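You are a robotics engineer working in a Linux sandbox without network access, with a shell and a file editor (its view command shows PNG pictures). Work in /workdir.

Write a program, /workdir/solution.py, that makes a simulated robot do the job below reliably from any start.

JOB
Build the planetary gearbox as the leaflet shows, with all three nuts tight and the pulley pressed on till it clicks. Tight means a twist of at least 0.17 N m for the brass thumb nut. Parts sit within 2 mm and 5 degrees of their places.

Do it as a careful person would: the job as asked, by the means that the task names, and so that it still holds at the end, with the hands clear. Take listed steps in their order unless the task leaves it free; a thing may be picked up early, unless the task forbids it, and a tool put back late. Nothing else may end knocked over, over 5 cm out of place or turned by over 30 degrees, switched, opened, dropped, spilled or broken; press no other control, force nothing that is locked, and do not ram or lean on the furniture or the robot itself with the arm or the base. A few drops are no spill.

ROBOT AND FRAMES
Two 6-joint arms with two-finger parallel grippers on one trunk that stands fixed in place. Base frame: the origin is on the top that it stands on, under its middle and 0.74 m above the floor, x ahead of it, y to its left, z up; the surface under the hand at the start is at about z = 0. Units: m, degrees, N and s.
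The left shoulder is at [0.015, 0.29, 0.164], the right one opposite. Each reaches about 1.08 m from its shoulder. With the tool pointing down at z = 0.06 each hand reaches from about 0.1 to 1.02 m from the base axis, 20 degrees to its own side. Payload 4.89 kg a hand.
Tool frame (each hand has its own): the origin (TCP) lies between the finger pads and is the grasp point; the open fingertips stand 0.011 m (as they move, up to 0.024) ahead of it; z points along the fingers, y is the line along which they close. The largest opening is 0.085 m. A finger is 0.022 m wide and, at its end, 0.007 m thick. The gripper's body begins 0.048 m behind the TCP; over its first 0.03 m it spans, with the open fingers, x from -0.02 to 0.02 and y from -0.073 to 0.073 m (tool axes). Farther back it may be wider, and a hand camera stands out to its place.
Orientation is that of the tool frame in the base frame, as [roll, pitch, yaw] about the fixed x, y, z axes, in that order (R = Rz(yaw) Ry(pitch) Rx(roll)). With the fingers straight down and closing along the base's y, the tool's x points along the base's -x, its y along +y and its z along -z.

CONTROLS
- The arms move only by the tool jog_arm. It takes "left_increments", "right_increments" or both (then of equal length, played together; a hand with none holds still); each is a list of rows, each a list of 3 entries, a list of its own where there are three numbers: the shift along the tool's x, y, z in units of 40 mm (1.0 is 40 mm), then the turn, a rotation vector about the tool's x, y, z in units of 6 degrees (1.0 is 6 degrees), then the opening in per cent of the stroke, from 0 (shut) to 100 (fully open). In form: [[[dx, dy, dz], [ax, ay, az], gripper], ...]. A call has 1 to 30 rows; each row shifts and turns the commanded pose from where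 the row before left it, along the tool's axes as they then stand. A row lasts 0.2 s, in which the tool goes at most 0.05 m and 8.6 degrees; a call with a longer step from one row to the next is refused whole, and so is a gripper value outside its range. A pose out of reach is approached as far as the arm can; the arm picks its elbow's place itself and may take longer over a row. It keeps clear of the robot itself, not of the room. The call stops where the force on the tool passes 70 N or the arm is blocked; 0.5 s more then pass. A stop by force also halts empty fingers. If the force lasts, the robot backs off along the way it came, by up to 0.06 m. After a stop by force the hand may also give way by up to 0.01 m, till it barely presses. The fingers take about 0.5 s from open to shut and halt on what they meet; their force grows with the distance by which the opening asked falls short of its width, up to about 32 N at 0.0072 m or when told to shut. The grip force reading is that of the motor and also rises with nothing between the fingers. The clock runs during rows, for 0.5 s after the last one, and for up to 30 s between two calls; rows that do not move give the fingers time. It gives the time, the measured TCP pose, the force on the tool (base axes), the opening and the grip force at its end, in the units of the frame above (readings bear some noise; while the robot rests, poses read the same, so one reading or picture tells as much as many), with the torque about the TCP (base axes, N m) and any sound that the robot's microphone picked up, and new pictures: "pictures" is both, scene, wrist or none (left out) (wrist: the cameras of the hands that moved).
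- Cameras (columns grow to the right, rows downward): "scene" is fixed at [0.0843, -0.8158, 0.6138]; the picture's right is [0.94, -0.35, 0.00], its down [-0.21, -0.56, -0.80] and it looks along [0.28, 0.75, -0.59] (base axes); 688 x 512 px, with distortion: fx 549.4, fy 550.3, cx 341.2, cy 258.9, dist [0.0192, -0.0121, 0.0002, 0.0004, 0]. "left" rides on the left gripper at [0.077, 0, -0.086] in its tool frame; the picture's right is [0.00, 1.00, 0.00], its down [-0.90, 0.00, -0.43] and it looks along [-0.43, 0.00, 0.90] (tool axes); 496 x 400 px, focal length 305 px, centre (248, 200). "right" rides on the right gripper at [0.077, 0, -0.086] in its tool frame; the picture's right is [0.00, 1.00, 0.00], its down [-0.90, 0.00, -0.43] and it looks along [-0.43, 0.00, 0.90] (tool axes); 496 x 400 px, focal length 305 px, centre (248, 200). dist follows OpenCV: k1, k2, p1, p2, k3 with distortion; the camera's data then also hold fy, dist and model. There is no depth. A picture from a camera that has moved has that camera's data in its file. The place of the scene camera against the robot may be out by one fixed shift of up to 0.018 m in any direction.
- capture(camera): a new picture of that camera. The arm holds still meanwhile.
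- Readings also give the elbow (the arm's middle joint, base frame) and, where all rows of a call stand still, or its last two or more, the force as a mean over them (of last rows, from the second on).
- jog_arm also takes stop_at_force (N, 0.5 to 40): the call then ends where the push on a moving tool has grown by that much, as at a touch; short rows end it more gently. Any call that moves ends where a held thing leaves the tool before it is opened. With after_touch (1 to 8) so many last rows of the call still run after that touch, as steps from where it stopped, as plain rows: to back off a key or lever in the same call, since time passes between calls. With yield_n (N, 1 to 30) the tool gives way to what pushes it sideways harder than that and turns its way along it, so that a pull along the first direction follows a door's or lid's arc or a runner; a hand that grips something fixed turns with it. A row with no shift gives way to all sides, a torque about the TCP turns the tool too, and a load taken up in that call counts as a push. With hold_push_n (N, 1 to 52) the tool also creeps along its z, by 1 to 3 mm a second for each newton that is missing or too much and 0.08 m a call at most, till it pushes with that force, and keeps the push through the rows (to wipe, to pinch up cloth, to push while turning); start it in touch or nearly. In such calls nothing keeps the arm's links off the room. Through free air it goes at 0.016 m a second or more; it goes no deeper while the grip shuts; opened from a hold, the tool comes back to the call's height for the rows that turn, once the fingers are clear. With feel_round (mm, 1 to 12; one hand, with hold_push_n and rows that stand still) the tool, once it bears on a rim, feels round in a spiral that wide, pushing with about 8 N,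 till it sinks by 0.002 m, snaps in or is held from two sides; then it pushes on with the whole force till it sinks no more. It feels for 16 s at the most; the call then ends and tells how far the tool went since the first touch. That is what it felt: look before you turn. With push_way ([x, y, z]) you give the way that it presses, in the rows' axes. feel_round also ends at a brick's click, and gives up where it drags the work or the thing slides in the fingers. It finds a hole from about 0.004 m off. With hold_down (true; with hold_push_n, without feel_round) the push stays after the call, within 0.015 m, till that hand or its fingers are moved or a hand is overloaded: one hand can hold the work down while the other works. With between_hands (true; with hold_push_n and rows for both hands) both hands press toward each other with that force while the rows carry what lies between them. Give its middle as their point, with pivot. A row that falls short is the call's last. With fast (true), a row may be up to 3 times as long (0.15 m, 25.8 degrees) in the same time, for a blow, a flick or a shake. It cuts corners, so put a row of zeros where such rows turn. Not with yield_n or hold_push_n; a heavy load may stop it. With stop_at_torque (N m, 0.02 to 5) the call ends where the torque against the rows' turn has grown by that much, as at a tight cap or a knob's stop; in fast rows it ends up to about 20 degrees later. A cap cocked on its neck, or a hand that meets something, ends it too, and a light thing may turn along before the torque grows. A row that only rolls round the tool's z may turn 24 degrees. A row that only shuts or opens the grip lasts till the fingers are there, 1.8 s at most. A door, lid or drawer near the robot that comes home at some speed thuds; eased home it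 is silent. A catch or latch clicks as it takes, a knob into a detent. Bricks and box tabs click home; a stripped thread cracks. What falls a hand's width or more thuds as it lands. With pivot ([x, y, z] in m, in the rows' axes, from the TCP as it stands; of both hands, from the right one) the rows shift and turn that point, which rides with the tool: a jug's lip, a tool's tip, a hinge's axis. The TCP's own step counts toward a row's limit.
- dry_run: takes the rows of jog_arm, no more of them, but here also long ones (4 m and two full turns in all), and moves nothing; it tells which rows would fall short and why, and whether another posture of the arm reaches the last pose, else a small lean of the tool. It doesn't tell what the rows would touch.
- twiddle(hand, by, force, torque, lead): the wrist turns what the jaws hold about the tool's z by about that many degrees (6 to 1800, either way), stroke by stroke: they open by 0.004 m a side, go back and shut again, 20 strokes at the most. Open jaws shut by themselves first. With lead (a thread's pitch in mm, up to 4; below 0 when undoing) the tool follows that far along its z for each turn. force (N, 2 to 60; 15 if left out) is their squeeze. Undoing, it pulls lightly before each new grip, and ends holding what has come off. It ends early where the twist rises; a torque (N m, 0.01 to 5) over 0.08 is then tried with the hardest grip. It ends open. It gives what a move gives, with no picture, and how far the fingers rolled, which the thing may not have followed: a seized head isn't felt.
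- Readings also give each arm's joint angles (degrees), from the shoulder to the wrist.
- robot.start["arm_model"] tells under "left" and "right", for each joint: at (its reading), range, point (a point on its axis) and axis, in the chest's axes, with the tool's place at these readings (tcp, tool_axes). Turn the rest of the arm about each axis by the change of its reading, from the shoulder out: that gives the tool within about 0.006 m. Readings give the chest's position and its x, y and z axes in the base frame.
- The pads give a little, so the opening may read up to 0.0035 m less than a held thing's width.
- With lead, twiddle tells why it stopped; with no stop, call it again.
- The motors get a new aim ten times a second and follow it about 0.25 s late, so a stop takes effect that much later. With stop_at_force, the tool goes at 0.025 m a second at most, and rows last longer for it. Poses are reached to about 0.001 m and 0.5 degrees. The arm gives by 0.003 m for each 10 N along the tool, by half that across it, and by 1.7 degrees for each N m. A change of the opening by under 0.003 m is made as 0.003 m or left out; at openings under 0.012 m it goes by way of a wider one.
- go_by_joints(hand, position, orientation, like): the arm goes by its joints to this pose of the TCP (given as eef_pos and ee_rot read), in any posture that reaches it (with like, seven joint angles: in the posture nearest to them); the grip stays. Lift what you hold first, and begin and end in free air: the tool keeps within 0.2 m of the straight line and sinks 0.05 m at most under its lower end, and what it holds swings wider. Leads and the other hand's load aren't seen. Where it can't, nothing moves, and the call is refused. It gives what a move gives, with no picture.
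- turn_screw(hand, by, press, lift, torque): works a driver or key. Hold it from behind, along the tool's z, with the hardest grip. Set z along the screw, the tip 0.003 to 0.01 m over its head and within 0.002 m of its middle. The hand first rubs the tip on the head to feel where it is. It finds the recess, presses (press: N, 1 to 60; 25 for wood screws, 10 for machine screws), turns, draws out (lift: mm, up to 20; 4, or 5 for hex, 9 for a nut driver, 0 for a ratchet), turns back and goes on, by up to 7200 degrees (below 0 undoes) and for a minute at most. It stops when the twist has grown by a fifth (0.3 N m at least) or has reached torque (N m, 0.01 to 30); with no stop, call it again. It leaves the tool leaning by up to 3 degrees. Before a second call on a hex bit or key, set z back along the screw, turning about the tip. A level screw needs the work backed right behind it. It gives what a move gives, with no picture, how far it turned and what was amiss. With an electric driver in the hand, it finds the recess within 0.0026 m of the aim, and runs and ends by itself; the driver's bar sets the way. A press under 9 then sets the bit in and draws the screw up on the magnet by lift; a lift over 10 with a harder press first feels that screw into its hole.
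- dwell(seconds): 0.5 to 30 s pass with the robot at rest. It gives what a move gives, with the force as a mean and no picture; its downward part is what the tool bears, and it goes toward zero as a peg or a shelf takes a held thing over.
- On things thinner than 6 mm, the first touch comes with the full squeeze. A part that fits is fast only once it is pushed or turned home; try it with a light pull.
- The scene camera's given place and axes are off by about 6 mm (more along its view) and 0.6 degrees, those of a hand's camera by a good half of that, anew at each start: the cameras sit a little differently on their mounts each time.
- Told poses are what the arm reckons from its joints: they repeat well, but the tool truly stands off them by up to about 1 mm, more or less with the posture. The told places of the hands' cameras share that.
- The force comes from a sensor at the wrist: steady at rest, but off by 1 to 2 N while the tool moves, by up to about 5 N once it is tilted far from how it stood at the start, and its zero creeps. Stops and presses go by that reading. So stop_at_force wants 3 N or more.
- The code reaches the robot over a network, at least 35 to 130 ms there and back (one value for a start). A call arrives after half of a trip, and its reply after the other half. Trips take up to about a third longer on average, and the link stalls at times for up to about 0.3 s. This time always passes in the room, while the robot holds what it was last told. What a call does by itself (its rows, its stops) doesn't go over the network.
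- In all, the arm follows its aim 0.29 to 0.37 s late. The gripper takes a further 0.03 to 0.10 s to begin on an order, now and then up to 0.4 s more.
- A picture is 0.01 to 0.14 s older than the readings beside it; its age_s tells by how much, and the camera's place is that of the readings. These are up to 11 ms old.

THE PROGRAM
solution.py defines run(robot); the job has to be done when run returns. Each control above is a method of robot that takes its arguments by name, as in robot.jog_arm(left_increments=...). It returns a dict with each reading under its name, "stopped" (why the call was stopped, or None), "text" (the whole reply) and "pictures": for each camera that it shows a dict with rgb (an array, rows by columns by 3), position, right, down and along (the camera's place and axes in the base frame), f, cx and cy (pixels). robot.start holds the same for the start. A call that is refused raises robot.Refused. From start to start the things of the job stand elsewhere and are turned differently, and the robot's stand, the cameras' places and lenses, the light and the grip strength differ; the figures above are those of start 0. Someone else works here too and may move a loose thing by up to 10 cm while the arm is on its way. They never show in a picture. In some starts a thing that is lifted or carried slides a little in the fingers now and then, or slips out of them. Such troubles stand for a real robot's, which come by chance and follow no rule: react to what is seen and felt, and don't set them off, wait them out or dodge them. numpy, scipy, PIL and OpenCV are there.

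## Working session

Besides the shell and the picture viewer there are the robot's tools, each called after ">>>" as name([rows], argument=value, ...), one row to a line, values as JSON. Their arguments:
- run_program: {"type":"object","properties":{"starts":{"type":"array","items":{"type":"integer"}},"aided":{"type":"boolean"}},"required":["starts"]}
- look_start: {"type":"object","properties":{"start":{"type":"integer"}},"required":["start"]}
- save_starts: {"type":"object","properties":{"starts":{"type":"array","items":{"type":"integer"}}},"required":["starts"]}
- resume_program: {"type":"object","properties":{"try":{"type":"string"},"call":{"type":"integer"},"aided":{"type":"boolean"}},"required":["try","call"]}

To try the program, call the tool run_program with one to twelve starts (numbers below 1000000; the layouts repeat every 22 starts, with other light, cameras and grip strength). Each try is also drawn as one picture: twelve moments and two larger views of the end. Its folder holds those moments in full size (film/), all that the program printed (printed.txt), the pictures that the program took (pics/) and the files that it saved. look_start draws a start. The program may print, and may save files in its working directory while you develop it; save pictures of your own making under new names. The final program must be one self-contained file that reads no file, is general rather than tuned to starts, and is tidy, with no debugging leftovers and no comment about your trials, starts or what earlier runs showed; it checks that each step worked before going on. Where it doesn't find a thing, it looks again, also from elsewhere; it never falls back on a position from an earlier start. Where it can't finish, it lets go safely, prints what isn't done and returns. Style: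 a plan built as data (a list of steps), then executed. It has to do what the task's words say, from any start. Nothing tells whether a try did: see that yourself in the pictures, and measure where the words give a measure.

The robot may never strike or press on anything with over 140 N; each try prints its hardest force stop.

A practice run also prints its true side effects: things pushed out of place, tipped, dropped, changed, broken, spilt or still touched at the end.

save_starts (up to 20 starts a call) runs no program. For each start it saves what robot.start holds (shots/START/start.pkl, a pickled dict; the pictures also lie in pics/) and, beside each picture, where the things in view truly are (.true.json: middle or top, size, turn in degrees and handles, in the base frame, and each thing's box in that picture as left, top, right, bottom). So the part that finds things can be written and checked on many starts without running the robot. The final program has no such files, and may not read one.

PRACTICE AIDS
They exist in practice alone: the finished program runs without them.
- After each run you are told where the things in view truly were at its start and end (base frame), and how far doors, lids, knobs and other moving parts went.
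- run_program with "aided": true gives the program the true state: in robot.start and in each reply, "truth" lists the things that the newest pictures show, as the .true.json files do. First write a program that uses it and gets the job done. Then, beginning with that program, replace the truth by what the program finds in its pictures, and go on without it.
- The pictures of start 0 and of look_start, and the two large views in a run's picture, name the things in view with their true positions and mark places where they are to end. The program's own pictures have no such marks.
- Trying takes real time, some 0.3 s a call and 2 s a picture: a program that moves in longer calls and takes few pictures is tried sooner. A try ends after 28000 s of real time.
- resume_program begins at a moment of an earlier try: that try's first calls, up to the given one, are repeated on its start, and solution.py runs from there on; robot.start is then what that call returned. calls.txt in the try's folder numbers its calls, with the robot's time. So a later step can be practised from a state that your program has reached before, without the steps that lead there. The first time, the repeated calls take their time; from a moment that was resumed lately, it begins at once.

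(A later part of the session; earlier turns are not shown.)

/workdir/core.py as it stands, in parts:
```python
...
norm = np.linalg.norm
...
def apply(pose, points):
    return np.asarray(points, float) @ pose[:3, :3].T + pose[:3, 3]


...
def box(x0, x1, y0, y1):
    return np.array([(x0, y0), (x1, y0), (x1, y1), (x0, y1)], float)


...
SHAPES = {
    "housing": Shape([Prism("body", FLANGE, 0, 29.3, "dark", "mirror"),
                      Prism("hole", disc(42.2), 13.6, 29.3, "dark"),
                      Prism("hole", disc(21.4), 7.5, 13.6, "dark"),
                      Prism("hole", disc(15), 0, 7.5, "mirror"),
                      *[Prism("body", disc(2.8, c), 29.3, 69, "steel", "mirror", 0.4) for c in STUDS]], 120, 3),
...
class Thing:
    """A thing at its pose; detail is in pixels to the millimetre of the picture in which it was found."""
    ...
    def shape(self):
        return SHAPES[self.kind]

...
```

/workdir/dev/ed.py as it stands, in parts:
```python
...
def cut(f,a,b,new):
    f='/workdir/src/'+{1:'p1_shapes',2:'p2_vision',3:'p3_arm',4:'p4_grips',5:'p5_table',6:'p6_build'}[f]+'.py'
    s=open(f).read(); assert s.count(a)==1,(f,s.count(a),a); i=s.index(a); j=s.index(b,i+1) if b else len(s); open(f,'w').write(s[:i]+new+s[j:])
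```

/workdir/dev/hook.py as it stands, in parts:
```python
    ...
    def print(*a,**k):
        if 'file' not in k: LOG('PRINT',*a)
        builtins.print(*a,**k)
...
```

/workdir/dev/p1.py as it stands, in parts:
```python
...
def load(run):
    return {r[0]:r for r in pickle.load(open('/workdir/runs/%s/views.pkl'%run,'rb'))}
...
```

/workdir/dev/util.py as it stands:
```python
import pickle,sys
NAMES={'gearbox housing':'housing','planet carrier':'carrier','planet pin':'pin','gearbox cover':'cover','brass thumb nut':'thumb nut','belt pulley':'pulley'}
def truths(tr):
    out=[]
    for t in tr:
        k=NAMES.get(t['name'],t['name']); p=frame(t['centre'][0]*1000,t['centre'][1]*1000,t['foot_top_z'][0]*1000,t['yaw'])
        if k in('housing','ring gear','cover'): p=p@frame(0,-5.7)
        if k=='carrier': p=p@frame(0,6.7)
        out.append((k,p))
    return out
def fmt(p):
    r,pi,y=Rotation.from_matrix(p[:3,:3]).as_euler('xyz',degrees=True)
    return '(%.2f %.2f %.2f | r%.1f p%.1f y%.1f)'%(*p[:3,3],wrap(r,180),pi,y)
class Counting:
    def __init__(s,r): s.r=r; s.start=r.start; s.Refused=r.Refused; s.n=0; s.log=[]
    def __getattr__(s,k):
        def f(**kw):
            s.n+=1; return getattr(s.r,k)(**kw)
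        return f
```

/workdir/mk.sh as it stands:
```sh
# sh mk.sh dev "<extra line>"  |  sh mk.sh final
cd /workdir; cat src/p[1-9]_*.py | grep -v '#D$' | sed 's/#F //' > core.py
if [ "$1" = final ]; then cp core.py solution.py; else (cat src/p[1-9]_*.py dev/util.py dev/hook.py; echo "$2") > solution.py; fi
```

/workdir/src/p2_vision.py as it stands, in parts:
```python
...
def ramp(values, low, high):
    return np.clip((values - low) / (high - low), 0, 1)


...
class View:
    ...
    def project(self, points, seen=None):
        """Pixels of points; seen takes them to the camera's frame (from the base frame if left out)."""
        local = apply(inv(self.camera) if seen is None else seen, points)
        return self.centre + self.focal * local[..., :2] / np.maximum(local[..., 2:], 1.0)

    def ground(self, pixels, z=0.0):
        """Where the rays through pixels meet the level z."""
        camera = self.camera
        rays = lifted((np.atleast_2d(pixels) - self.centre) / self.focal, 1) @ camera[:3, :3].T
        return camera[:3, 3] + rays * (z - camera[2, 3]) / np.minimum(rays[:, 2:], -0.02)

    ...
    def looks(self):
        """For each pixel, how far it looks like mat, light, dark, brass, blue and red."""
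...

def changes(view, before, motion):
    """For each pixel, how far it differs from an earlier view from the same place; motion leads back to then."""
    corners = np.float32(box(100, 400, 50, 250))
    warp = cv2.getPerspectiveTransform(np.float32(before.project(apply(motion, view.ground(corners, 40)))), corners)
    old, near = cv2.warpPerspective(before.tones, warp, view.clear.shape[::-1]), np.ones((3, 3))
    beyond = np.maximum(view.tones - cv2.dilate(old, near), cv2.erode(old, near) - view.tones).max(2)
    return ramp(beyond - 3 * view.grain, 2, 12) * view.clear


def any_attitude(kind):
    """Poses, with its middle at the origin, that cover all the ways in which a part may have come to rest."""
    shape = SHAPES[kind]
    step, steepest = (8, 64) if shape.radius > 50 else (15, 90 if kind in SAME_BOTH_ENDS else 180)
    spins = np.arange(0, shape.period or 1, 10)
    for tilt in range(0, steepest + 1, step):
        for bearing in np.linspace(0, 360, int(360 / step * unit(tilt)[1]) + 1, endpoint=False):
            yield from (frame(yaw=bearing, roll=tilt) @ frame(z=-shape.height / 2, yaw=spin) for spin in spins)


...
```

```bash
cd /workdir && cat dev/strays.py dev/p1.py; ls runs/028_start446; grep -n "===== 13" runs/028_start446/log.txt; sed -n '/===== 13/,$p' runs/028_start446/log.txt | cut -c1-220 | head -150
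```

```text
import sys,glob; sys.path.insert(0,'/workdir/dev')
from p1 import *
def case(f):
    S=pickle.load(open(f,'rb'))
    for k in('fixed','loose','built'): S[k]=[Thing(*t) for t in S[k]]
    S['views']=[V(r) for r in S['views']]; S['before']=[V(r) for r in S['before']]
    S['changed']=[changes(v,b,S['motion']) for v,b in zip(S['views'],S['before'])]
    c=S['built'][0].middle; T=[q for q in S['truth'] or [] if NAMES.get(q['name'],q['name'])==S['kind']]
    T=[(np.array(q['centre'])*1000,q['tilt']) for q in T]
    T=[t for t in T if norm((t[0]-c)[:2])<62+SHAPES[S['kind']].radius and not any(b.kind==S['kind'] and norm(b.middle-t[0])<3 for b in S['built'])]
    S['true']=min(T,key=lambda t:norm((t[0]-c)[:2])) if T else None
    return S
if __name__=='__main__':
    ims=[]
    for a in sys.argv[1:]:
        r,n=a.split(':'); S=case(glob.glob('/workdir/runs/%s/stray%s.pkl'%(r,n))[0]); row=[]
        for v,c in zip(S['views'],S['changed']):
            x,y=np.clip(v.project(S['built'][0].middle).astype(int),150,(346,250))
            for im in(v.rgb[...,::-1],np.dstack([(c*255).astype(np.uint8)]*3)): row.append(im[y-150:y+150,x-150:x+150])
        im=np.hstack(row); cv2.putText(im,a,(4,16),0,0.6,(0,0,255),2); ims.append(im)
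    cv2.imwrite('/workdir/v/sv.png',np.vstack(ims))
import sys,pickle,time; sys.path[:0]=['/workdir','/workdir/dev']
import solution as core; from solution import *
core.LOG=print
exec(open('/workdir/dev/util.py').read())
def V(r):
    return View(dict(rgb=r[2],f=305.,cx=248.,cy=200.),r[3],r[4],r[5])
def load(run):
    return {r[0]:r for r in pickle.load(open('/workdir/runs/%s/views.pkl'%run,'rb'))}
def state(run,k):
    S=pickle.load(open('/workdir/runs/%s/state%d.pkl'%(run,k),'rb'))
    return {n:[Thing(*t) for t in S[n]] for n in('fixed','loose','built')}
def draw(v,things,z=2,occl=True):
    im=cv2.resize(v.rgb[...,::-1].copy(),None,fx=z,fy=z,interpolation=cv2.INTER_CUBIC)
    for t in things:
        _,px,_=v.edges(t,[o for o in things if o is not t] if occl else ())
        for p in px: cv2.circle(im,tuple(np.round((p+.5)*z-.5).astype(int)),1,(0,0,255),-1)
    return im
core.fmt=fmt
calls.txt
film
film.png
log.txt
pics
printed.txt
solution.py
state0.pkl
state1.pkl
state10.pkl
state11.pkl
state12.pkl
state13.pkl
state2.pkl
state3.pkl
state4.pkl
state5.pkl
state6.pkl
state7.pkl
state8.pkl
state9.pkl
stray128.pkl
stray178.pkl
stray259.pkl
stray272.pkl
stray304.pkl
stray316.pkl
stray328.pkl
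stray358.pkl
stray38.pkl
stray384.pkl
stray412.pkl
stray447.pkl
stray475.pkl
stray511.pkl
stray539.pkl
stray567.pkl
stray72.pkl
views.pkl
252:[287 950s 2910r] ===== 13 thumb nut
[287 950s 2910r] ===== 13 thumb nut
[289 954s 2915r] found [('thumb nut', '(349.91 221.69 0.00 | r0.0 p0.0 y0.9)', np.float64(0.76)), ('thumb nut', '(332.36 109.64 0.00 | r0.0 p0.0 y-0.0)', np.float64(0.74))]
[290 954s 2915r] hold left (332.32 109.65 29.92 | r0.0 p0.0 y135.1) 22 14 direct part (332.32 109.65 0.00 | r0.0 p0.0 y0.1)
[293 960s 2920r] grip 21.6 24.4 err (-0.65 -0.26 -0.18 | r0.3 p-0.1 y-0.2) None
[294 964s 2925r] held (0.70 0.00 30.10 | r0.3 p0.1 y135.2) best (0.10 0.25 30.10 | r0.3 p0.1 y135.2) other (-0.23 0.11 31.34 | r1.3 p-1.7 y135.2) [0.77 0.8 ] 0.03
[294 964s 2925r] gearbox by cover (0.22 0.32 0.00 | r0.0 p0.0 y-0.2) 0.72
[295 966s 2928r] DROPPED 0.68
[297 969s 2930r] SLIP thumb nut (271.86 11.02 154.40 | r0.1 p0.1 y-27.0) gearbox [-48.  24. 127.] []
[300 975s 2935r] found [('thumb nut', '(349.57 221.53 0.00 | r0.0 p0.0 y-0.1)', np.float64(0.77)), ('thumb nut', '(316.82 -131.41 0.00 | r0.0 p0.0 y-0.2)', np.float64(0.76))]
[300 975s 2935r]   lies ([0.272, 0.012, 0.075], [0.068, 0.082], 5.0, 0)
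[300 975s 2935r] PRINT While trying to seat the thumb nut: the thumb nut slipped out of the fingers.
[302 984s 2943r] gearbox by cover (-0.31 -0.08 0.00 | r0.0 p0.0 y-0.0) 0.66
[303 988s 2947r] gearbox by cover (0.71 -0.44 0.00 | r0.0 p0.0 y0.5) 0.71
[304 994s 2951r] gearbox by cover (-0.28 0.27 0.00 | r0.0 p0.0 y-0.1) 0.67
[304 994s 2952r] stray votes 0.89 [281.  14.  63.]
[304 994s 2964r] stray ('(271.07 12.65 67.75 | r-3.2 p3.4 y-88.7)', array([271.5,  12.2,  74.7]), 5, np.float64(0.7))
[304 994s 2964r]   truly ([0.272, 0.012, 0.075], [0.068, 0.082], 5.0, 0)
[305 994s 2967r] hold left (272.78 10.93 97.58 | r-0.1 p-4.6 y136.4) 22 14 direct part (271.07 12.65 67.75 | r-3.2 p3.4 y-88.7)
[308 1010s 2974r] grip 21.6 23.5 err (-0.00 0.13 -0.42 | r-0.1 p0.2 y-0.0) None
[309 1011s 2981r]    said ['stopped in row 4 (left hand): the held thing left the tool; the commanded pose is now the measured one']
[309 1011s 2981r] SLIP thumb nut (279.24 -21.89 91.09 | r-1.8 p2.1 y-87.9) gearbox [-40.  -9.  64.] ['stopped in row 4 (left hand): the held thing left the tool; the commanded pose is now the measured one']
[312 1017s 2986r] found [('thumb nut', '(316.59 -131.61 0.00 | r0.0 p0.0 y-0.2)', np.float64(0.78))]
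[312 1017s 2986r]   lies ([0.268, 0.012, 0.075], [0.068, 0.082], 3.0, 0)
[312 1017s 2986r] PRINT While trying to seat the thumb nut: the thumb nut slipped out of the fingers.
[314 1026s 2995r] gearbox by cover (2.53 -0.70 0.00 | r0.0 p0.0 y0.6) 0.64
[315 1030s 2998r] gearbox by cover (0.42 -0.64 0.00 | r0.0 p0.0 y0.4) 0.71
[316 1036s 3003r] gearbox by cover (0.11 0.36 0.00 | r0.0 p0.0 y-0.1) 0.67
[316 1036s 3004r] stray votes 0.89 [268.  12.  78.]
[316 1036s 3019r] stray ('(266.86 12.11 67.58 | r5.1 p2.9 y33.0)', array([267.5,  11.8,  74.5]), 6, np.float64(0.7))
[316 1036s 3019r]   truly ([0.268, 0.012, 0.075], [0.068, 0.082], 3.0, 0)
[317 1036s 3024r] hold left (269.57 10.68 97.34 | r1.5 p-5.7 y137.8) 22 14 direct part (266.86 12.11 67.58 | r5.1 p2.9 y33.0)
[320 1052s 3032r] grip 21.1 23.9 err (0.38 0.11 -0.42 | r-0.2 p0.0 y0.1) None
[321 1054s 3067r]    said ['stopped in row 8 (left hand): the held thing left the tool; the commanded pose is now the measured one']
[321 1054s 3067r] SLIP thumb nut (286.07 -76.15 104.65 | r0.2 p0.2 y34.2) gearbox [-30. -64.  77.] ['stopped in row 8 (left hand): the held thing left the tool; the commanded pose is now the measured one']
[324 1060s 3074r] found [('cover', '(324.95 -59.31 0.00 | r0.0 p0.0 y71.3)', np.float64(0.36)), ('thumb nut', '(264.57 -85.39 0.00 | r0.0 p0.0 y-0.0)', np.float64(0.55)), ('small bearing', '(109.02 -293.10 0.00 | r0.0 p0
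[324 1060s 3074r]   lies ([0.26, -0.071, 0.075], [0.068, 0.082], 9.0, 0)
[324 1060s 3074r] PRINT While trying to seat the thumb nut: the thumb nut slipped out of the fingers.
[326 1070s 3083r] gearbox by cover (-3.08 -4.04 0.00 | r0.0 p0.0 y3.3) 0.17
[327 1074s 3087r] gearbox by cover (5.52 -4.61 0.00 | r0.0 p0.0 y3.1) 0.18
[328 1080s 3092r] gearbox by cover (2.84 -2.44 0.00 | r0.0 p0.0 y-1.4) 0.17
[328 1080s 3092r] stray votes 0.99 [289.  15.  54.]
[328 1080s 3104r] stray None
[328 1080s 3104r]   truly None
[330 1093s 3114r] found [('thumb nut', '(349.78 221.65 0.00 | r0.0 p0.0 y-0.2)', np.float64(0.74))]
[331 1093s 3114r] hold left (349.78 221.65 29.92 | r0.0 p0.0 y164.8) 22 14 direct part (349.78 221.65 0.00 | r0.0 p0.0 y-0.2)
[334 1098s 3118r] grip 21.6 23.9 err (-0.42 0.06 0.32 | r0.1 p-0.1 y0.2) None
[335 1103s 3125r] held (0.47 0.00 29.60 | r0.1 p-0.1 y164.8) best (-0.19 0.20 29.60 | r0.1 p-0.1 y164.8) other (-0.05 0.09 30.19 | r0.2 p-2.2 y164.8) [0.77 0.8 ] 0.03
[335 1103s 3125r] gearbox by cover (3.32 -2.67 0.00 | r0.0 p0.0 y-0.9) 0.16
[336 1107s 3130r] gearbox by cover (-0.00 -0.00 0.00 | r0.0 p0.0 y0.1) 0.7
[341 1115s 3149r] lowered (0.17 0.25 -8.00 | r-0.1 p-0.4 y-0.0) [-0.7 -1.3  1.9]
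[342 1118s 3161r] rubbed 0.7 (-0.81 0.22 0.00 | r0.0 p0.5 y-0.0) [-0.4  0.7  6.6]
[343 1120s 3165r] lowered (0.75 0.31 -8.01 | r-0.0 p0.1 y-0.0) [-0.1 -0.1  2. ]
[344 1123s 3175r] rubbed 1.4 (0.11 -0.09 -0.10 | r-0.0 p-0.1 y0.0) [-1.1  1.7  9.2]
[345 1124s 3179r] lowered (0.67 0.25 -7.91 | r-0.0 p0.1 y-0.0) [-0.4  0.1  1.9]
[346 1142s 3243r]    said ['the left tool went since the first touch: [-0.001, 0.0004, 0.0001]']
[346 1142s 3243r] felt (1.72 -0.34 -7.91 | r-0.2 p-0.0 y-0.4) ['the left tool went since the first touch: [-0.001, 0.0004, 0.0001]']
[347 1143s 3247r] lowered (2.52 -0.25 -7.91 | r-0.2 p-0.2 y0.1) [ 0.6 -0.4  1.7]
[349 1147s 3253r] held (-0.19 0.20 29.60 | r0.1 p-0.1 y164.8) best (-2.13 -0.00 29.60 | r0.1 p-0.1 y164.8) other (-1.81 0.15 28.25 | r1.4 p-4.1 y164.7) [0.47 0.76] 0.29
[354 1158s 3273r] set down thumb nut (210.00 0.00 0.00 | r0.0 p0.0 y-30.0)
[356 1167s 3282r] gearbox by cover (0.07 -0.03 0.00 | r0.0 p0.0 y0.1) 0.71
[357 1171s 3287r] gearbox by cover (-0.05 -0.10 0.00 | r0.0 p0.0 y0.2) 0.71
[358 1176s 3296r] gearbox by cover (0.08 -0.22 0.00 | r0.0 p0.0 y-0.3) 0.67
[358 1176s 3296r] stray votes 0.98 [268. -39.   3.]
[358 1176s 3302r] stray ('(272.92 -48.16 -11.36 | r60.0 p0.0 y-85.7)', array([266.9, -48.6,  -7.9]), 60, np.float64(0.0))
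[358 1176s 3302r]   truly None
[360 1185s 3314r] found [('thumb nut', '(316.35 -131.36 0.00 | r0.0 p0.0 y-0.2)', np.float64(0.74))]
[361 1185s 3315r] hold left (316.29 -131.34 29.92 | r0.0 p0.0 y89.5) 22 14 direct part (316.29 -131.34 0.00 | r0.0 p0.0 y-0.5)
[364 1191s 3320r] grip 22.1 23.6 err (-0.25 0.31 -0.18 | r0.3 p-0.1 y0.1) None
[365 1195s 3325r] held (0.31 0.00 30.10 | r0.1 p0.3 y89.9) best (0.12 0.24 30.10 | r0.1 p0.3 y89.9) other (-0.47 0.21 31.72 | r2.0 p0.3 y89.9) [0.81 0.83] 0.02
[365 1195s 3325r] gearbox by cover (-0.41 0.10 0.00 | r0.0 p0.0 y0.3) 0.69
[367 1199s 3337r] lowered (-0.55 -0.03 -7.30 | r0.0 p0.3 y0.0) [-0.4  0.5  1.8]
[368 1202s 3350r] rubbed 0.7 (0.17 0.50 0.20 | r-0.0 p-0.1 y0.0) [-0.9  1.3  5.9]
[369 1204s 3355r] lowered (-0.05 0.09 -7.50 | r0.0 p0.3 y0.0) [-0.1  0.2  1.6]
[370 1207s 3371r] rubbed 1.4 (0.30 -0.21 0.00 | r-0.2 p-0.2 y0.0) [ 0.8  0.4 10.6]
[371 1208s 3377r] lowered (-0.05 0.19 -7.50 | r0.0 p0.3 y0.0) [-0.2  0.2  1.7]
[372 1226s 3444r]    said ['the left tool went since the first touch: [0.0028, -0.002, 0.0004]']
[372 1226s 3444r] felt (-2.25 3.22 -7.91 | r0.2 p0.2 y0.8) ['the left tool went since the first touch: [0.0028, -0.002, 0.0004]']
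[373 1227s 3449r] lowered (-2.15 3.32 -7.91 | r0.3 p0.2 y0.5) [-0.3  1.   1. ]
[375 1230s 3456r] held (0.12 0.24 30.10 | r0.1 p0.3 y89.9) best (1.80 0.30 30.10 | r0.1 p0.3 y89.9) other (-1.01 0.14 29.44 | r11.5 p0.2 y90.0) [0.34 0.6 ] 0.27
[380 1240s 3467r] set down thumb nut (170.00 -60.00 0.00 | r0.0 p0.0 y0.0)
[382 1251s 3475r] gearbox by cover (0.30 -0.01 0.00 | r0.0 p0.0 y-0.2) 0.7
[383 1254s 3478r] gearbox by cover (-0.05 -0.32 0.00 | r0.0 p0.0 y-0.1) 0.71
[384 1260s 3483r] gearbox by cover (0.02 0.48 -0.00 | r0.0 p0.0 y-0.1) 0.67
[384 1260s 3483r] stray votes 0.98 [322.  39. 105.]
[384 1260s 3488r] stray ('(325.33 22.29 114.99 | r-80.7 p-0.9 y-142.4)', array([321.1,  27.8, 113.9]), 99, np.float64(-0.01))
[384 1260s 3488r]   truly None
[386 1271s 3497r] found [('thumb nut', '(208.48 1.87 0.00 | r0.0 p0.0 y-0.4)', np.float64(0.8)), ('thumb nut', '(169.39 -57.57 -0.00 | r0.0 p0.0 y0.0)', np.float64(0.79))]
[387 1271s 3498r] hold left (208.48 1.87 29.92 | r0.0 p0.0 y119.6) 22 14 direct part (208.48 1.87 0.00 | r0.0 p0.0 y-0.4)
[390 1277s 3502r] grip 22.1 24.1 err (0.09 -0.50 -0.18 | r-0.1 p0.0 y-0.3) None
[391 1280s 3508r] held (-0.09 -0.00 30.10 | r-0.1 p-0.1 y120.3) best (-0.42 0.23 30.10 | r-0.1 p-0.1 y120.3) other (-1.00 0.07 31.65 | r1.1 p-1.4 y120.3) [0.79 0.8 ] 0.02
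[391 1280s 3508r] gearbox by cover (-0.06 -0.31 0.00 | r0.0 p0.0 y0.6) 0.68
[395 1286s 3528r] lowered (0.46 -0.03 -6.90 | r-0.3 p-0.3 y-0.1) [0.4 0.1 2.1]
[396 1290s 3539r] rubbed 0.7 (0.29 0.59 0.30 | r0.2 p0.2 y-0.0) [ 0.8 -0.8  5.4]
[397 1291s 3543r] lowered (0.67 0.57 -7.20 | r-0.2 p0.2 y-0.1) [0.  0.5 1.4]
[398 1294s 3557r] rubbed 1.4 (0.45 -0.31 -0.10 | r-0.2 p-0.1 y0.0) [ 0.5 -0.6  7.8]
[399 1295s 3561r] lowered (0.34 0.72 -7.10 | r-0.2 p0.2 y-0.1) [-1.   0.4  1.4]
[400 1312s 3624r]    said ['the left tool went since the first touch: [0.0017, -0.0013, 0.0006]']
[400 1312s 3624r] felt (-1.29 1.23 -7.80 | r0.1 p0.2 y1.1) ['the left tool went since the first touch: [0.0017, -0.0013, 0.0006]']
[401 1314s 3628r] lowered (-1.52 0.85 -7.70 | r0.1 p0.2 y0.1) [-0.4  0.2  2.3]
[403 1317s 3634r] held (-0.42 0.23 30.10 | r-0.1 p-0.1 y120.3) best (1.22 0.23 30.10 | r-0.1 p-0.1 y120.3) other (-1.18 0.16 29.19 | r11.9 p-6.8 y119.6) [0.31 0.55] 0.25
[408 1328s 3646r] set down thumb nut (210.00 0.00 0.00 | r0.0 p0.0 y0.0)
[410 1337s 3654r] gearbox by cover (0.12 0.55 0.00 | r0.0 p0.0 y-0.2) 0.7
[411 1341s 3657r] gearbox by cover (-0.04 -0.46 0.00 | r0.0 p0.0 y-0.2) 0.71
[412 1347s 3662r] gearbox by cover (0.09 0.42 0.00 | r0.0 p0.0 y-0.3) 0.67
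[412 1347s 3662r] stray votes 0.99 [271. -39.   3.]
[412 1347s 3667r] stray ('(267.48 -40.79 -9.46 | r-71.5 p0.4 y-123.0)', array([261.9, -37.2, -11.7]), 108, np.float64(0.04))
[412 1347s 3667r]   truly None
[414 1355s 3674r] found [('thumb nut', '(208.66 2.76 0.00 | r0.0 p0.0 y0.8)', np.float64(0.78)), ('thumb nut', '(169.47 -57.21 0.00 | r0.0 p0.0 y0.3)', np.float64(0.78))]
[415 1355s 3675r] hold left (169.47 -57.21 29.92 | r0.0 p0.0 y120.3) 22 14 direct part (169.47 -57.21 0.00 | r0.0 p0.0 y0.3)
[418 1361s 3679r] grip 22.1 23.9 err (0.23 -0.18 -0.88 | r-0.1 p0.1 y-0.3) None
[419 1365s 3685r] held (-0.28 0.00 30.80 | r-0.1 p-0.0 y120.3) best (-0.48 0.16 30.80 | r-0.1 p-0.0 y120.3) other (-0.40 0.10 31.18 | r1.0 p-1.2 y120.2) [0.78 0.79] 0.01
[419 1365s 3685r] gearbox by cover (0.09 -0.65 0.00 | r0.0 p0.0 y0.9) 0.68
[421 1368s 3695r] lowered (-0.60 0.25 -6.90 | r-0.1 p-0.2 y-0.2) [-0.4  0.2  1.9]
[422 1372s 3709r] rubbed 0.7 (-0.03 0.15 0.00 | r0.1 p-0.1 y-0.0) [-0.5  1.3  6. ]
[423 1373s 3714r] lowered (-0.24 0.31 -6.90 | r-0.1 p-0.2 y-0.2) [-0.1  0.9  1.6]
[424 1376s 3728r] rubbed 1.4 (0.16 -0.53 0.00 | r-0.2 p-0.1 y0.0) [ 0.2 -0.1 10.4]
[425 1378s 3733r] lowered (-0.68 0.19 -6.90 | r-0.1 p-0.2 y-0.2) [-0.2  0.2  1.8]
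[426 1395s 3801r]    said ['the left tool went since the first touch: [-0.0019, 0.0008, 0.0001]']
[426 1395s 3801r] felt (1.55 -0.62 -6.90 | r-0.4 p-0.5 y0.6) ['the left tool went since the first touch: [-0.0019, 0.0008, 0.0001]']
[427 1396s 3806r] lowered (2.28 -0.23 -7.10 | r-0.1 p-0.5 y0.2) [ 1.2 -0.1  2.1]
[429 1400s 3812r] held (-0.48 0.16 30.80 | r-0.1 p-0.0 y120.3) best (0.82 0.20 30.80 | r-0.1 p-0.0 y120.3) other (2.52 0.28 29.37 | r27.4 p-15.0 y116.5) [0.32 0.37] 0.06
[429 1400s 3812r] gearbox by cover (-0.16 0.06 0.00 | r0.0 p0.0 y-0.2) 0.68
[431 1404s 3817r] lowered (0.05 0.20 -6.70 | r-0.2 p0.1 y-0.0) [-0.1  0.5  0.9]
[432 1407s 3829r] rubbed 0.7 (-0.04 -0.20 0.00 | r0.0 p0.0 y0.0) [-0.6  1.5  5.9]
[433 1408s 3833r] lowered (-0.16 0.14 -6.70 | r-0.2 p0.1 y-0.0) [-0.3  0.5  1.5]
[434 1411s 3844r] rubbed 1.4 (0.25 -0.13 0.00 | r-0.2 p-0.1 y0.0) [ 0.4 -0.5 10.5]
[435 1412s 3849r] lowered (-0.30 0.29 -6.70 | r-0.2 p-0.1 y-0.0) [-0.5  0.3  1.3]
[436 1430s 3922r]    said ['the left tool went since the first touch: [-0.0022, 0.0001, 0.0004]']
[436 1430s 3922r] felt (1.61 -1.36 -7.00 | r-0.3 p0.0 y-1.1) ['the left tool went since the first touch: [-0.0022, 0.0001, 0.0004]']
[437 1431s 3927r] lowered (2.20 -2.45 -7.20 | r-0.3 p-0.3 y-0.1) [1.7 0.4 2.5]
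[443 1442s 3942r] set down thumb nut (190.00 -80.00 0.00 | r0.0 p0.0 y60.0)
[445 1451s 3949r] gearbox by cover (0.09 0.49 0.00 | r0.0 p0.0 y-0.2) 0.7
[446 1454s 3952r] gearbox by cover (0.03 -0.61 0.00 | r0.0 p0.0 y-0.1) 0.72
[447 1460s 3957r] gearbox by cover (0.12 0.42 0.00 | r0.0 p0.0 y-0.2) 0.66
[447 1460s 3957r] stray votes 0.99 [274. -39.  18.]
[447 1460s 3959r] stray None
[447 1460s 3959r]   truly None
[449 1468s 3965r] found [('thumb nut', '(208.99 2.64 0.00 | r0.0 p0.0 y-0.3)', np.float64(0.78)), ('thumb nut', '(188.96 -81.21 0.00 | r0.0 p0.0 y-0.1)', np.float64(0.74)), ('thumb nut', '(305.43 -158.09 4.77 | r48.0 p0.
[450 1468s 3966r] hold left (208.98 2.62 29.92 | r0.0 p0.0 y120.4) 22 14 direct part (208.98 2.62 0.00 | r0.0 p0.0 y0.4)
[453 1474s 3970r] grip 22.1 23.5 err (-0.16 0.05 0.42 | r-0.4 p0.0 y0.1) None
[454 1478s 3974r] held (0.16 -0.00 29.50 | r-0.2 p-0.3 y119.9) best (-0.32 0.12 29.50 | r-0.2 p-0.3 y119.9) other (-0.72 0.07 30.66 | r1.2 p-1.3 y119.8) [0.8  0.81] 0.01
[454 1478s 3975r] gearbox by cover (-0.44 -0.39 0.00 | r0.0 p0.0 y0.5) 0.69
[458 1484s 3993r] lowered (-0.86 0.66 -8.40 | r-0.1 p-0.3 y-0.1) [-0.7  0.1  2.1]
[459 1487s 4005r] rubbed 0.7 (0.62 -0.27 -0.00 | r-0.1 p-0.0 y0.0) [-0.1  1.6  6.2]
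[460 1488s 4011r] lowered (-1.35 1.07 -8.40 | r-0.1 p-0.3 y-0.1) [-0.2  0.   1.6]
[461 1492s 4024r] rubbed 1.4 (0.52 -1.01 -0.10 | r-0.2 p-0.1 y0.0) [0.4 0.6 9.8]
[462 1493s 4030r] lowered (-1.69 0.86 -8.40 | r-0.1 p-0.4 y-0.1) [ 0.4 -0.3  2.1]
[463 1510s 4096r]    said ['the left tool went since the first touch: [-0.0019, 0.0023, -0.0003]']
[463 1510s 4096r] felt (1.40 0.42 -8.00 | r0.0 p-0.8 y-0.2) ['the left tool went since the first touch: [-0.0019, 0.0023, -0.0003]']
[464 1511s 4101r] lowered (2.41 0.69 -7.70 | r-0.1 p-0.7 y0.3) [-0.7 -1.3  1.1]
```

```bash
cd /workdir && sh mk.sh dev "" && cat > /tmp/lst.py <<'E'
import sys,glob; sys.path.insert(0,'/workdir/dev')
from strays import *
for f in sorted(glob.glob('/workdir/runs/02[78]_*/stray*.pkl'),key=lambda f:(f.split('/')[3],int(f.split('stray')[1][:-4]))):
    S=pickle.load(open(f,'rb'))
    for k in('built',): S[k]=[Thing(*t) for t in S[k]]
    c=S['built'][0].middle; T=[q for q in S['truth'] or [] if NAMES.get(q['name'],q['name'])==S['kind']]
    T=[(np.array(q['centre'])*1000,q['tilt']) for q in T]
    T=[t for t in T if norm((t[0]-c)[:2])<62+SHAPES[S['kind']].radius and not any(b.kind==S['kind'] and norm(b.middle-t[0])<3 for b in S['built'])]
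    t=min(T,key=lambda t:norm((t[0]-c)[:2])) if T else None
    print(f.split('/')[3][4:].replace('start',''),f.split('stray')[1][:-4],S['kind'],t and ((t[0]-c*[1,1,0]).round().tolist(),t[1]),end=' | ')
E
python3 /tmp/lst.py; ls runs | tail -15
```

```text
441 54 carrier None | 441 73 carrier ([6.0, -19.0, 33.0], 43) | 441 165 planet gear None | 441 212 planet gear None | 441 245 planet gear None | 441 266 planet gear ([-12.0, 0.0, 49.0], 66) | 442 37 large bearing ([-77.0, 24.0, 6.0], 0) | 442 50 large bearing None | 442 77 carrier None | 442 107 pin None | 442 169 ring gear ([-25.0, 27.0, 39.0], 32) | 442 185 ring gear ([-25.0, 28.0, 39.0], 32) | 442 189 ring gear ([-26.0, 27.0, 39.0], 32) | 442 203 ring gear ([-25.0, 27.0, 39.0], 32) | 442 291 cover None | 442 309 cover ([33.0, 41.0, 49.0], 68) | 442 324 cover None | 442 357 thumb nut None | 442 375 thumb nut None | 442 407 thumb nut ([-38.0, -5.0, 73.0], 90) | 442 421 thumb nut None | 442 453 thumb nut None | 442 474 thumb nut None | 442 491 thumb nut None | 442 526 small bearing ([7.0, -3.0, 85.0], 85) | 442 540 small bearing None | 442 572 pulley None | 446 38 large bearing None | 446 72 carrier None | 446 128 pin None | 446 178 planet gear None | 446 259 cover ([53.0, -8.0, 49.0], 59) | 446 272 cover None | 446 304 thumb nut ([-48.0, 25.0, 75.0], 0) | 446 316 thumb nut ([-48.0, 24.0, 75.0], 0) | 446 328 thumb nut None | 446 358 thumb nut ([-51.0, -20.0, 75.0], 0) | 446 384 thumb nut ([-50.0, -20.0, 75.0], 0) | 446 412 thumb nut ([-50.0, -20.0, 75.0], 0) | 446 447 thumb nut ([-51.0, -20.0, 75.0], 0) | 446 475 thumb nut ([-50.0, -19.0, 75.0], 0) | 446 511 thumb nut ([-50.0, -19.0, 75.0], 0) | 446 539 thumb nut ([-50.0, -20.0, 75.0], 0) | 446 567 thumb nut ([-51.0, -20.0, 75.0], 0) | 454 55 carrier ([-7.0, -0.0, 22.0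], 0) | 455 86 pin None | 455 116 pin None | 455 151 ring gear ([30.0, 32.0, 38.0], 29) | 455 209 planet gear None | 455 247 sun gear None | 455 264 sun gear None | 455 323 thumb nut None | 455 358 small bearing None | 455 367 small bearing None | 455 374 small bearing None | 455 381 small bearing None | 455 388 small bearing None | 455 395 small bearing None | 455 402 small bearing None | 455 409 small bearing None | 455 416 small bearing None | 455 423 small bearing None | 455 430 small bearing None | 456 38 large bearing None | 456 70 carrier None | 456 100 pin None | 456 169 planet gear None | 456 187 planet gear None | 456 235 planet gear None | 456 250 planet gear None | 456 265 planet gear None | 456 312 cover ([24.0, 50.0, 50.0], 61) | 456 326 cover None | 456 373 thumb nut None | 456 422 small bearing ([10.0, -3.0, 85.0], 96) | 456 436 small bearing None | 457 36 large bearing None | 457 56 large bearing None | 457 213 sun gear ([-6.0, -12.0, 69.0], 23) | 457 249 cover ([36.0, 30.0, 56.0], 60) | 458 109 ring gear ([-11.0, -29.0, 36.0], 28) | 458 125 ring gear ([-11.0, -29.0, 36.0], 28) | 458 139 ring gear ([-12.0, -29.0, 36.0], 28) | 458 155 ring gear ([-11.0, -29.0, 36.0], 28) | 458 169 ring gear ([-11.0, -29.0, 36.0], 28) | 458 180 ring gear ([-8.0, -32.0, 35.0], 26) | 458 196 ring gear ([-8.0, -32.0, 35.0], 26) | 458 210 ring gear ([-8.0, -32.0, 35.0], 26) | 458 221 ring gear ([-5.0, -35.0, 35.0], 26) | 458 237 ring gear ([-5.0, -35.0, 35.0], 26) | 458 261 ring gear ([-5.0, -35.0, 35.0], 26) | 026_start339
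026_start340
026_start341
026_start342
026_start343
026_start351
027_start338
028_start441
028_start442
028_start446
028_start454
028_start455
028_start456
028_start457
028_start458
```

```bash
cd /workdir && cat > /tmp/e.py <<'E'
from ed import *
cut(2,'def changes(view','def any_attitude','''def changes(view, before, motion):
    """For each pixel, how far it shows something that an earlier view from the same place did not; motion leads
    back to then."""
    corners = np.float32(box(100, 400, 50, 250))
    warp = cv2.getPerspectiveTransform(np.float32(before.project(apply(motion, view.ground(corners, 40)))), corners)
    old, near = cv2.warpPerspective(before.tones, warp, view.clear.shape[::-1]), np.ones((3, 3))
    old *= np.median(view.tones[view.clear] / (old[view.clear] + 1e-3), axis=0)
    beyond = np.maximum(view.tones - cv2.dilate(old, near), cv2.erode(old, near) - view.tones).max(2)
    return ramp(beyond - 3 * view.grain, 2, 12) * view.clear * (1 - view.looks[..., 0])


''')
E
cat dev/ed.py; PYTHONPATH=dev python3 /tmp/e.py && sh mk.sh dev "" && python3 dev/strays.py 028_start441:266 028_start454:55 028_start458:109 028_start457:249 028_start457:213 028_start442:169
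```

```text
def sub(f,a,b):
    f='/workdir/src/'+{1:'p1_shapes',2:'p2_vision',3:'p3_arm',4:'p4_grips',5:'p5_table',6:'p6_build'}[f]+'.py'
    s=open(f).read(); assert s.count(a)==1,(f,s.count(a),a); open(f,'w').write(s.replace(a,b))
def cut(f,a,b,new):
    f='/workdir/src/'+{1:'p1_shapes',2:'p2_vision',3:'p3_arm',4:'p4_grips',5:'p5_table',6:'p6_build'}[f]+'.py'
    s=open(f).read(); assert s.count(a)==1,(f,s.count(a),a); i=s.index(a); j=s.index(b,i+1) if b else len(s); open(f,'w').write(s[:i]+new+s[j:])
```

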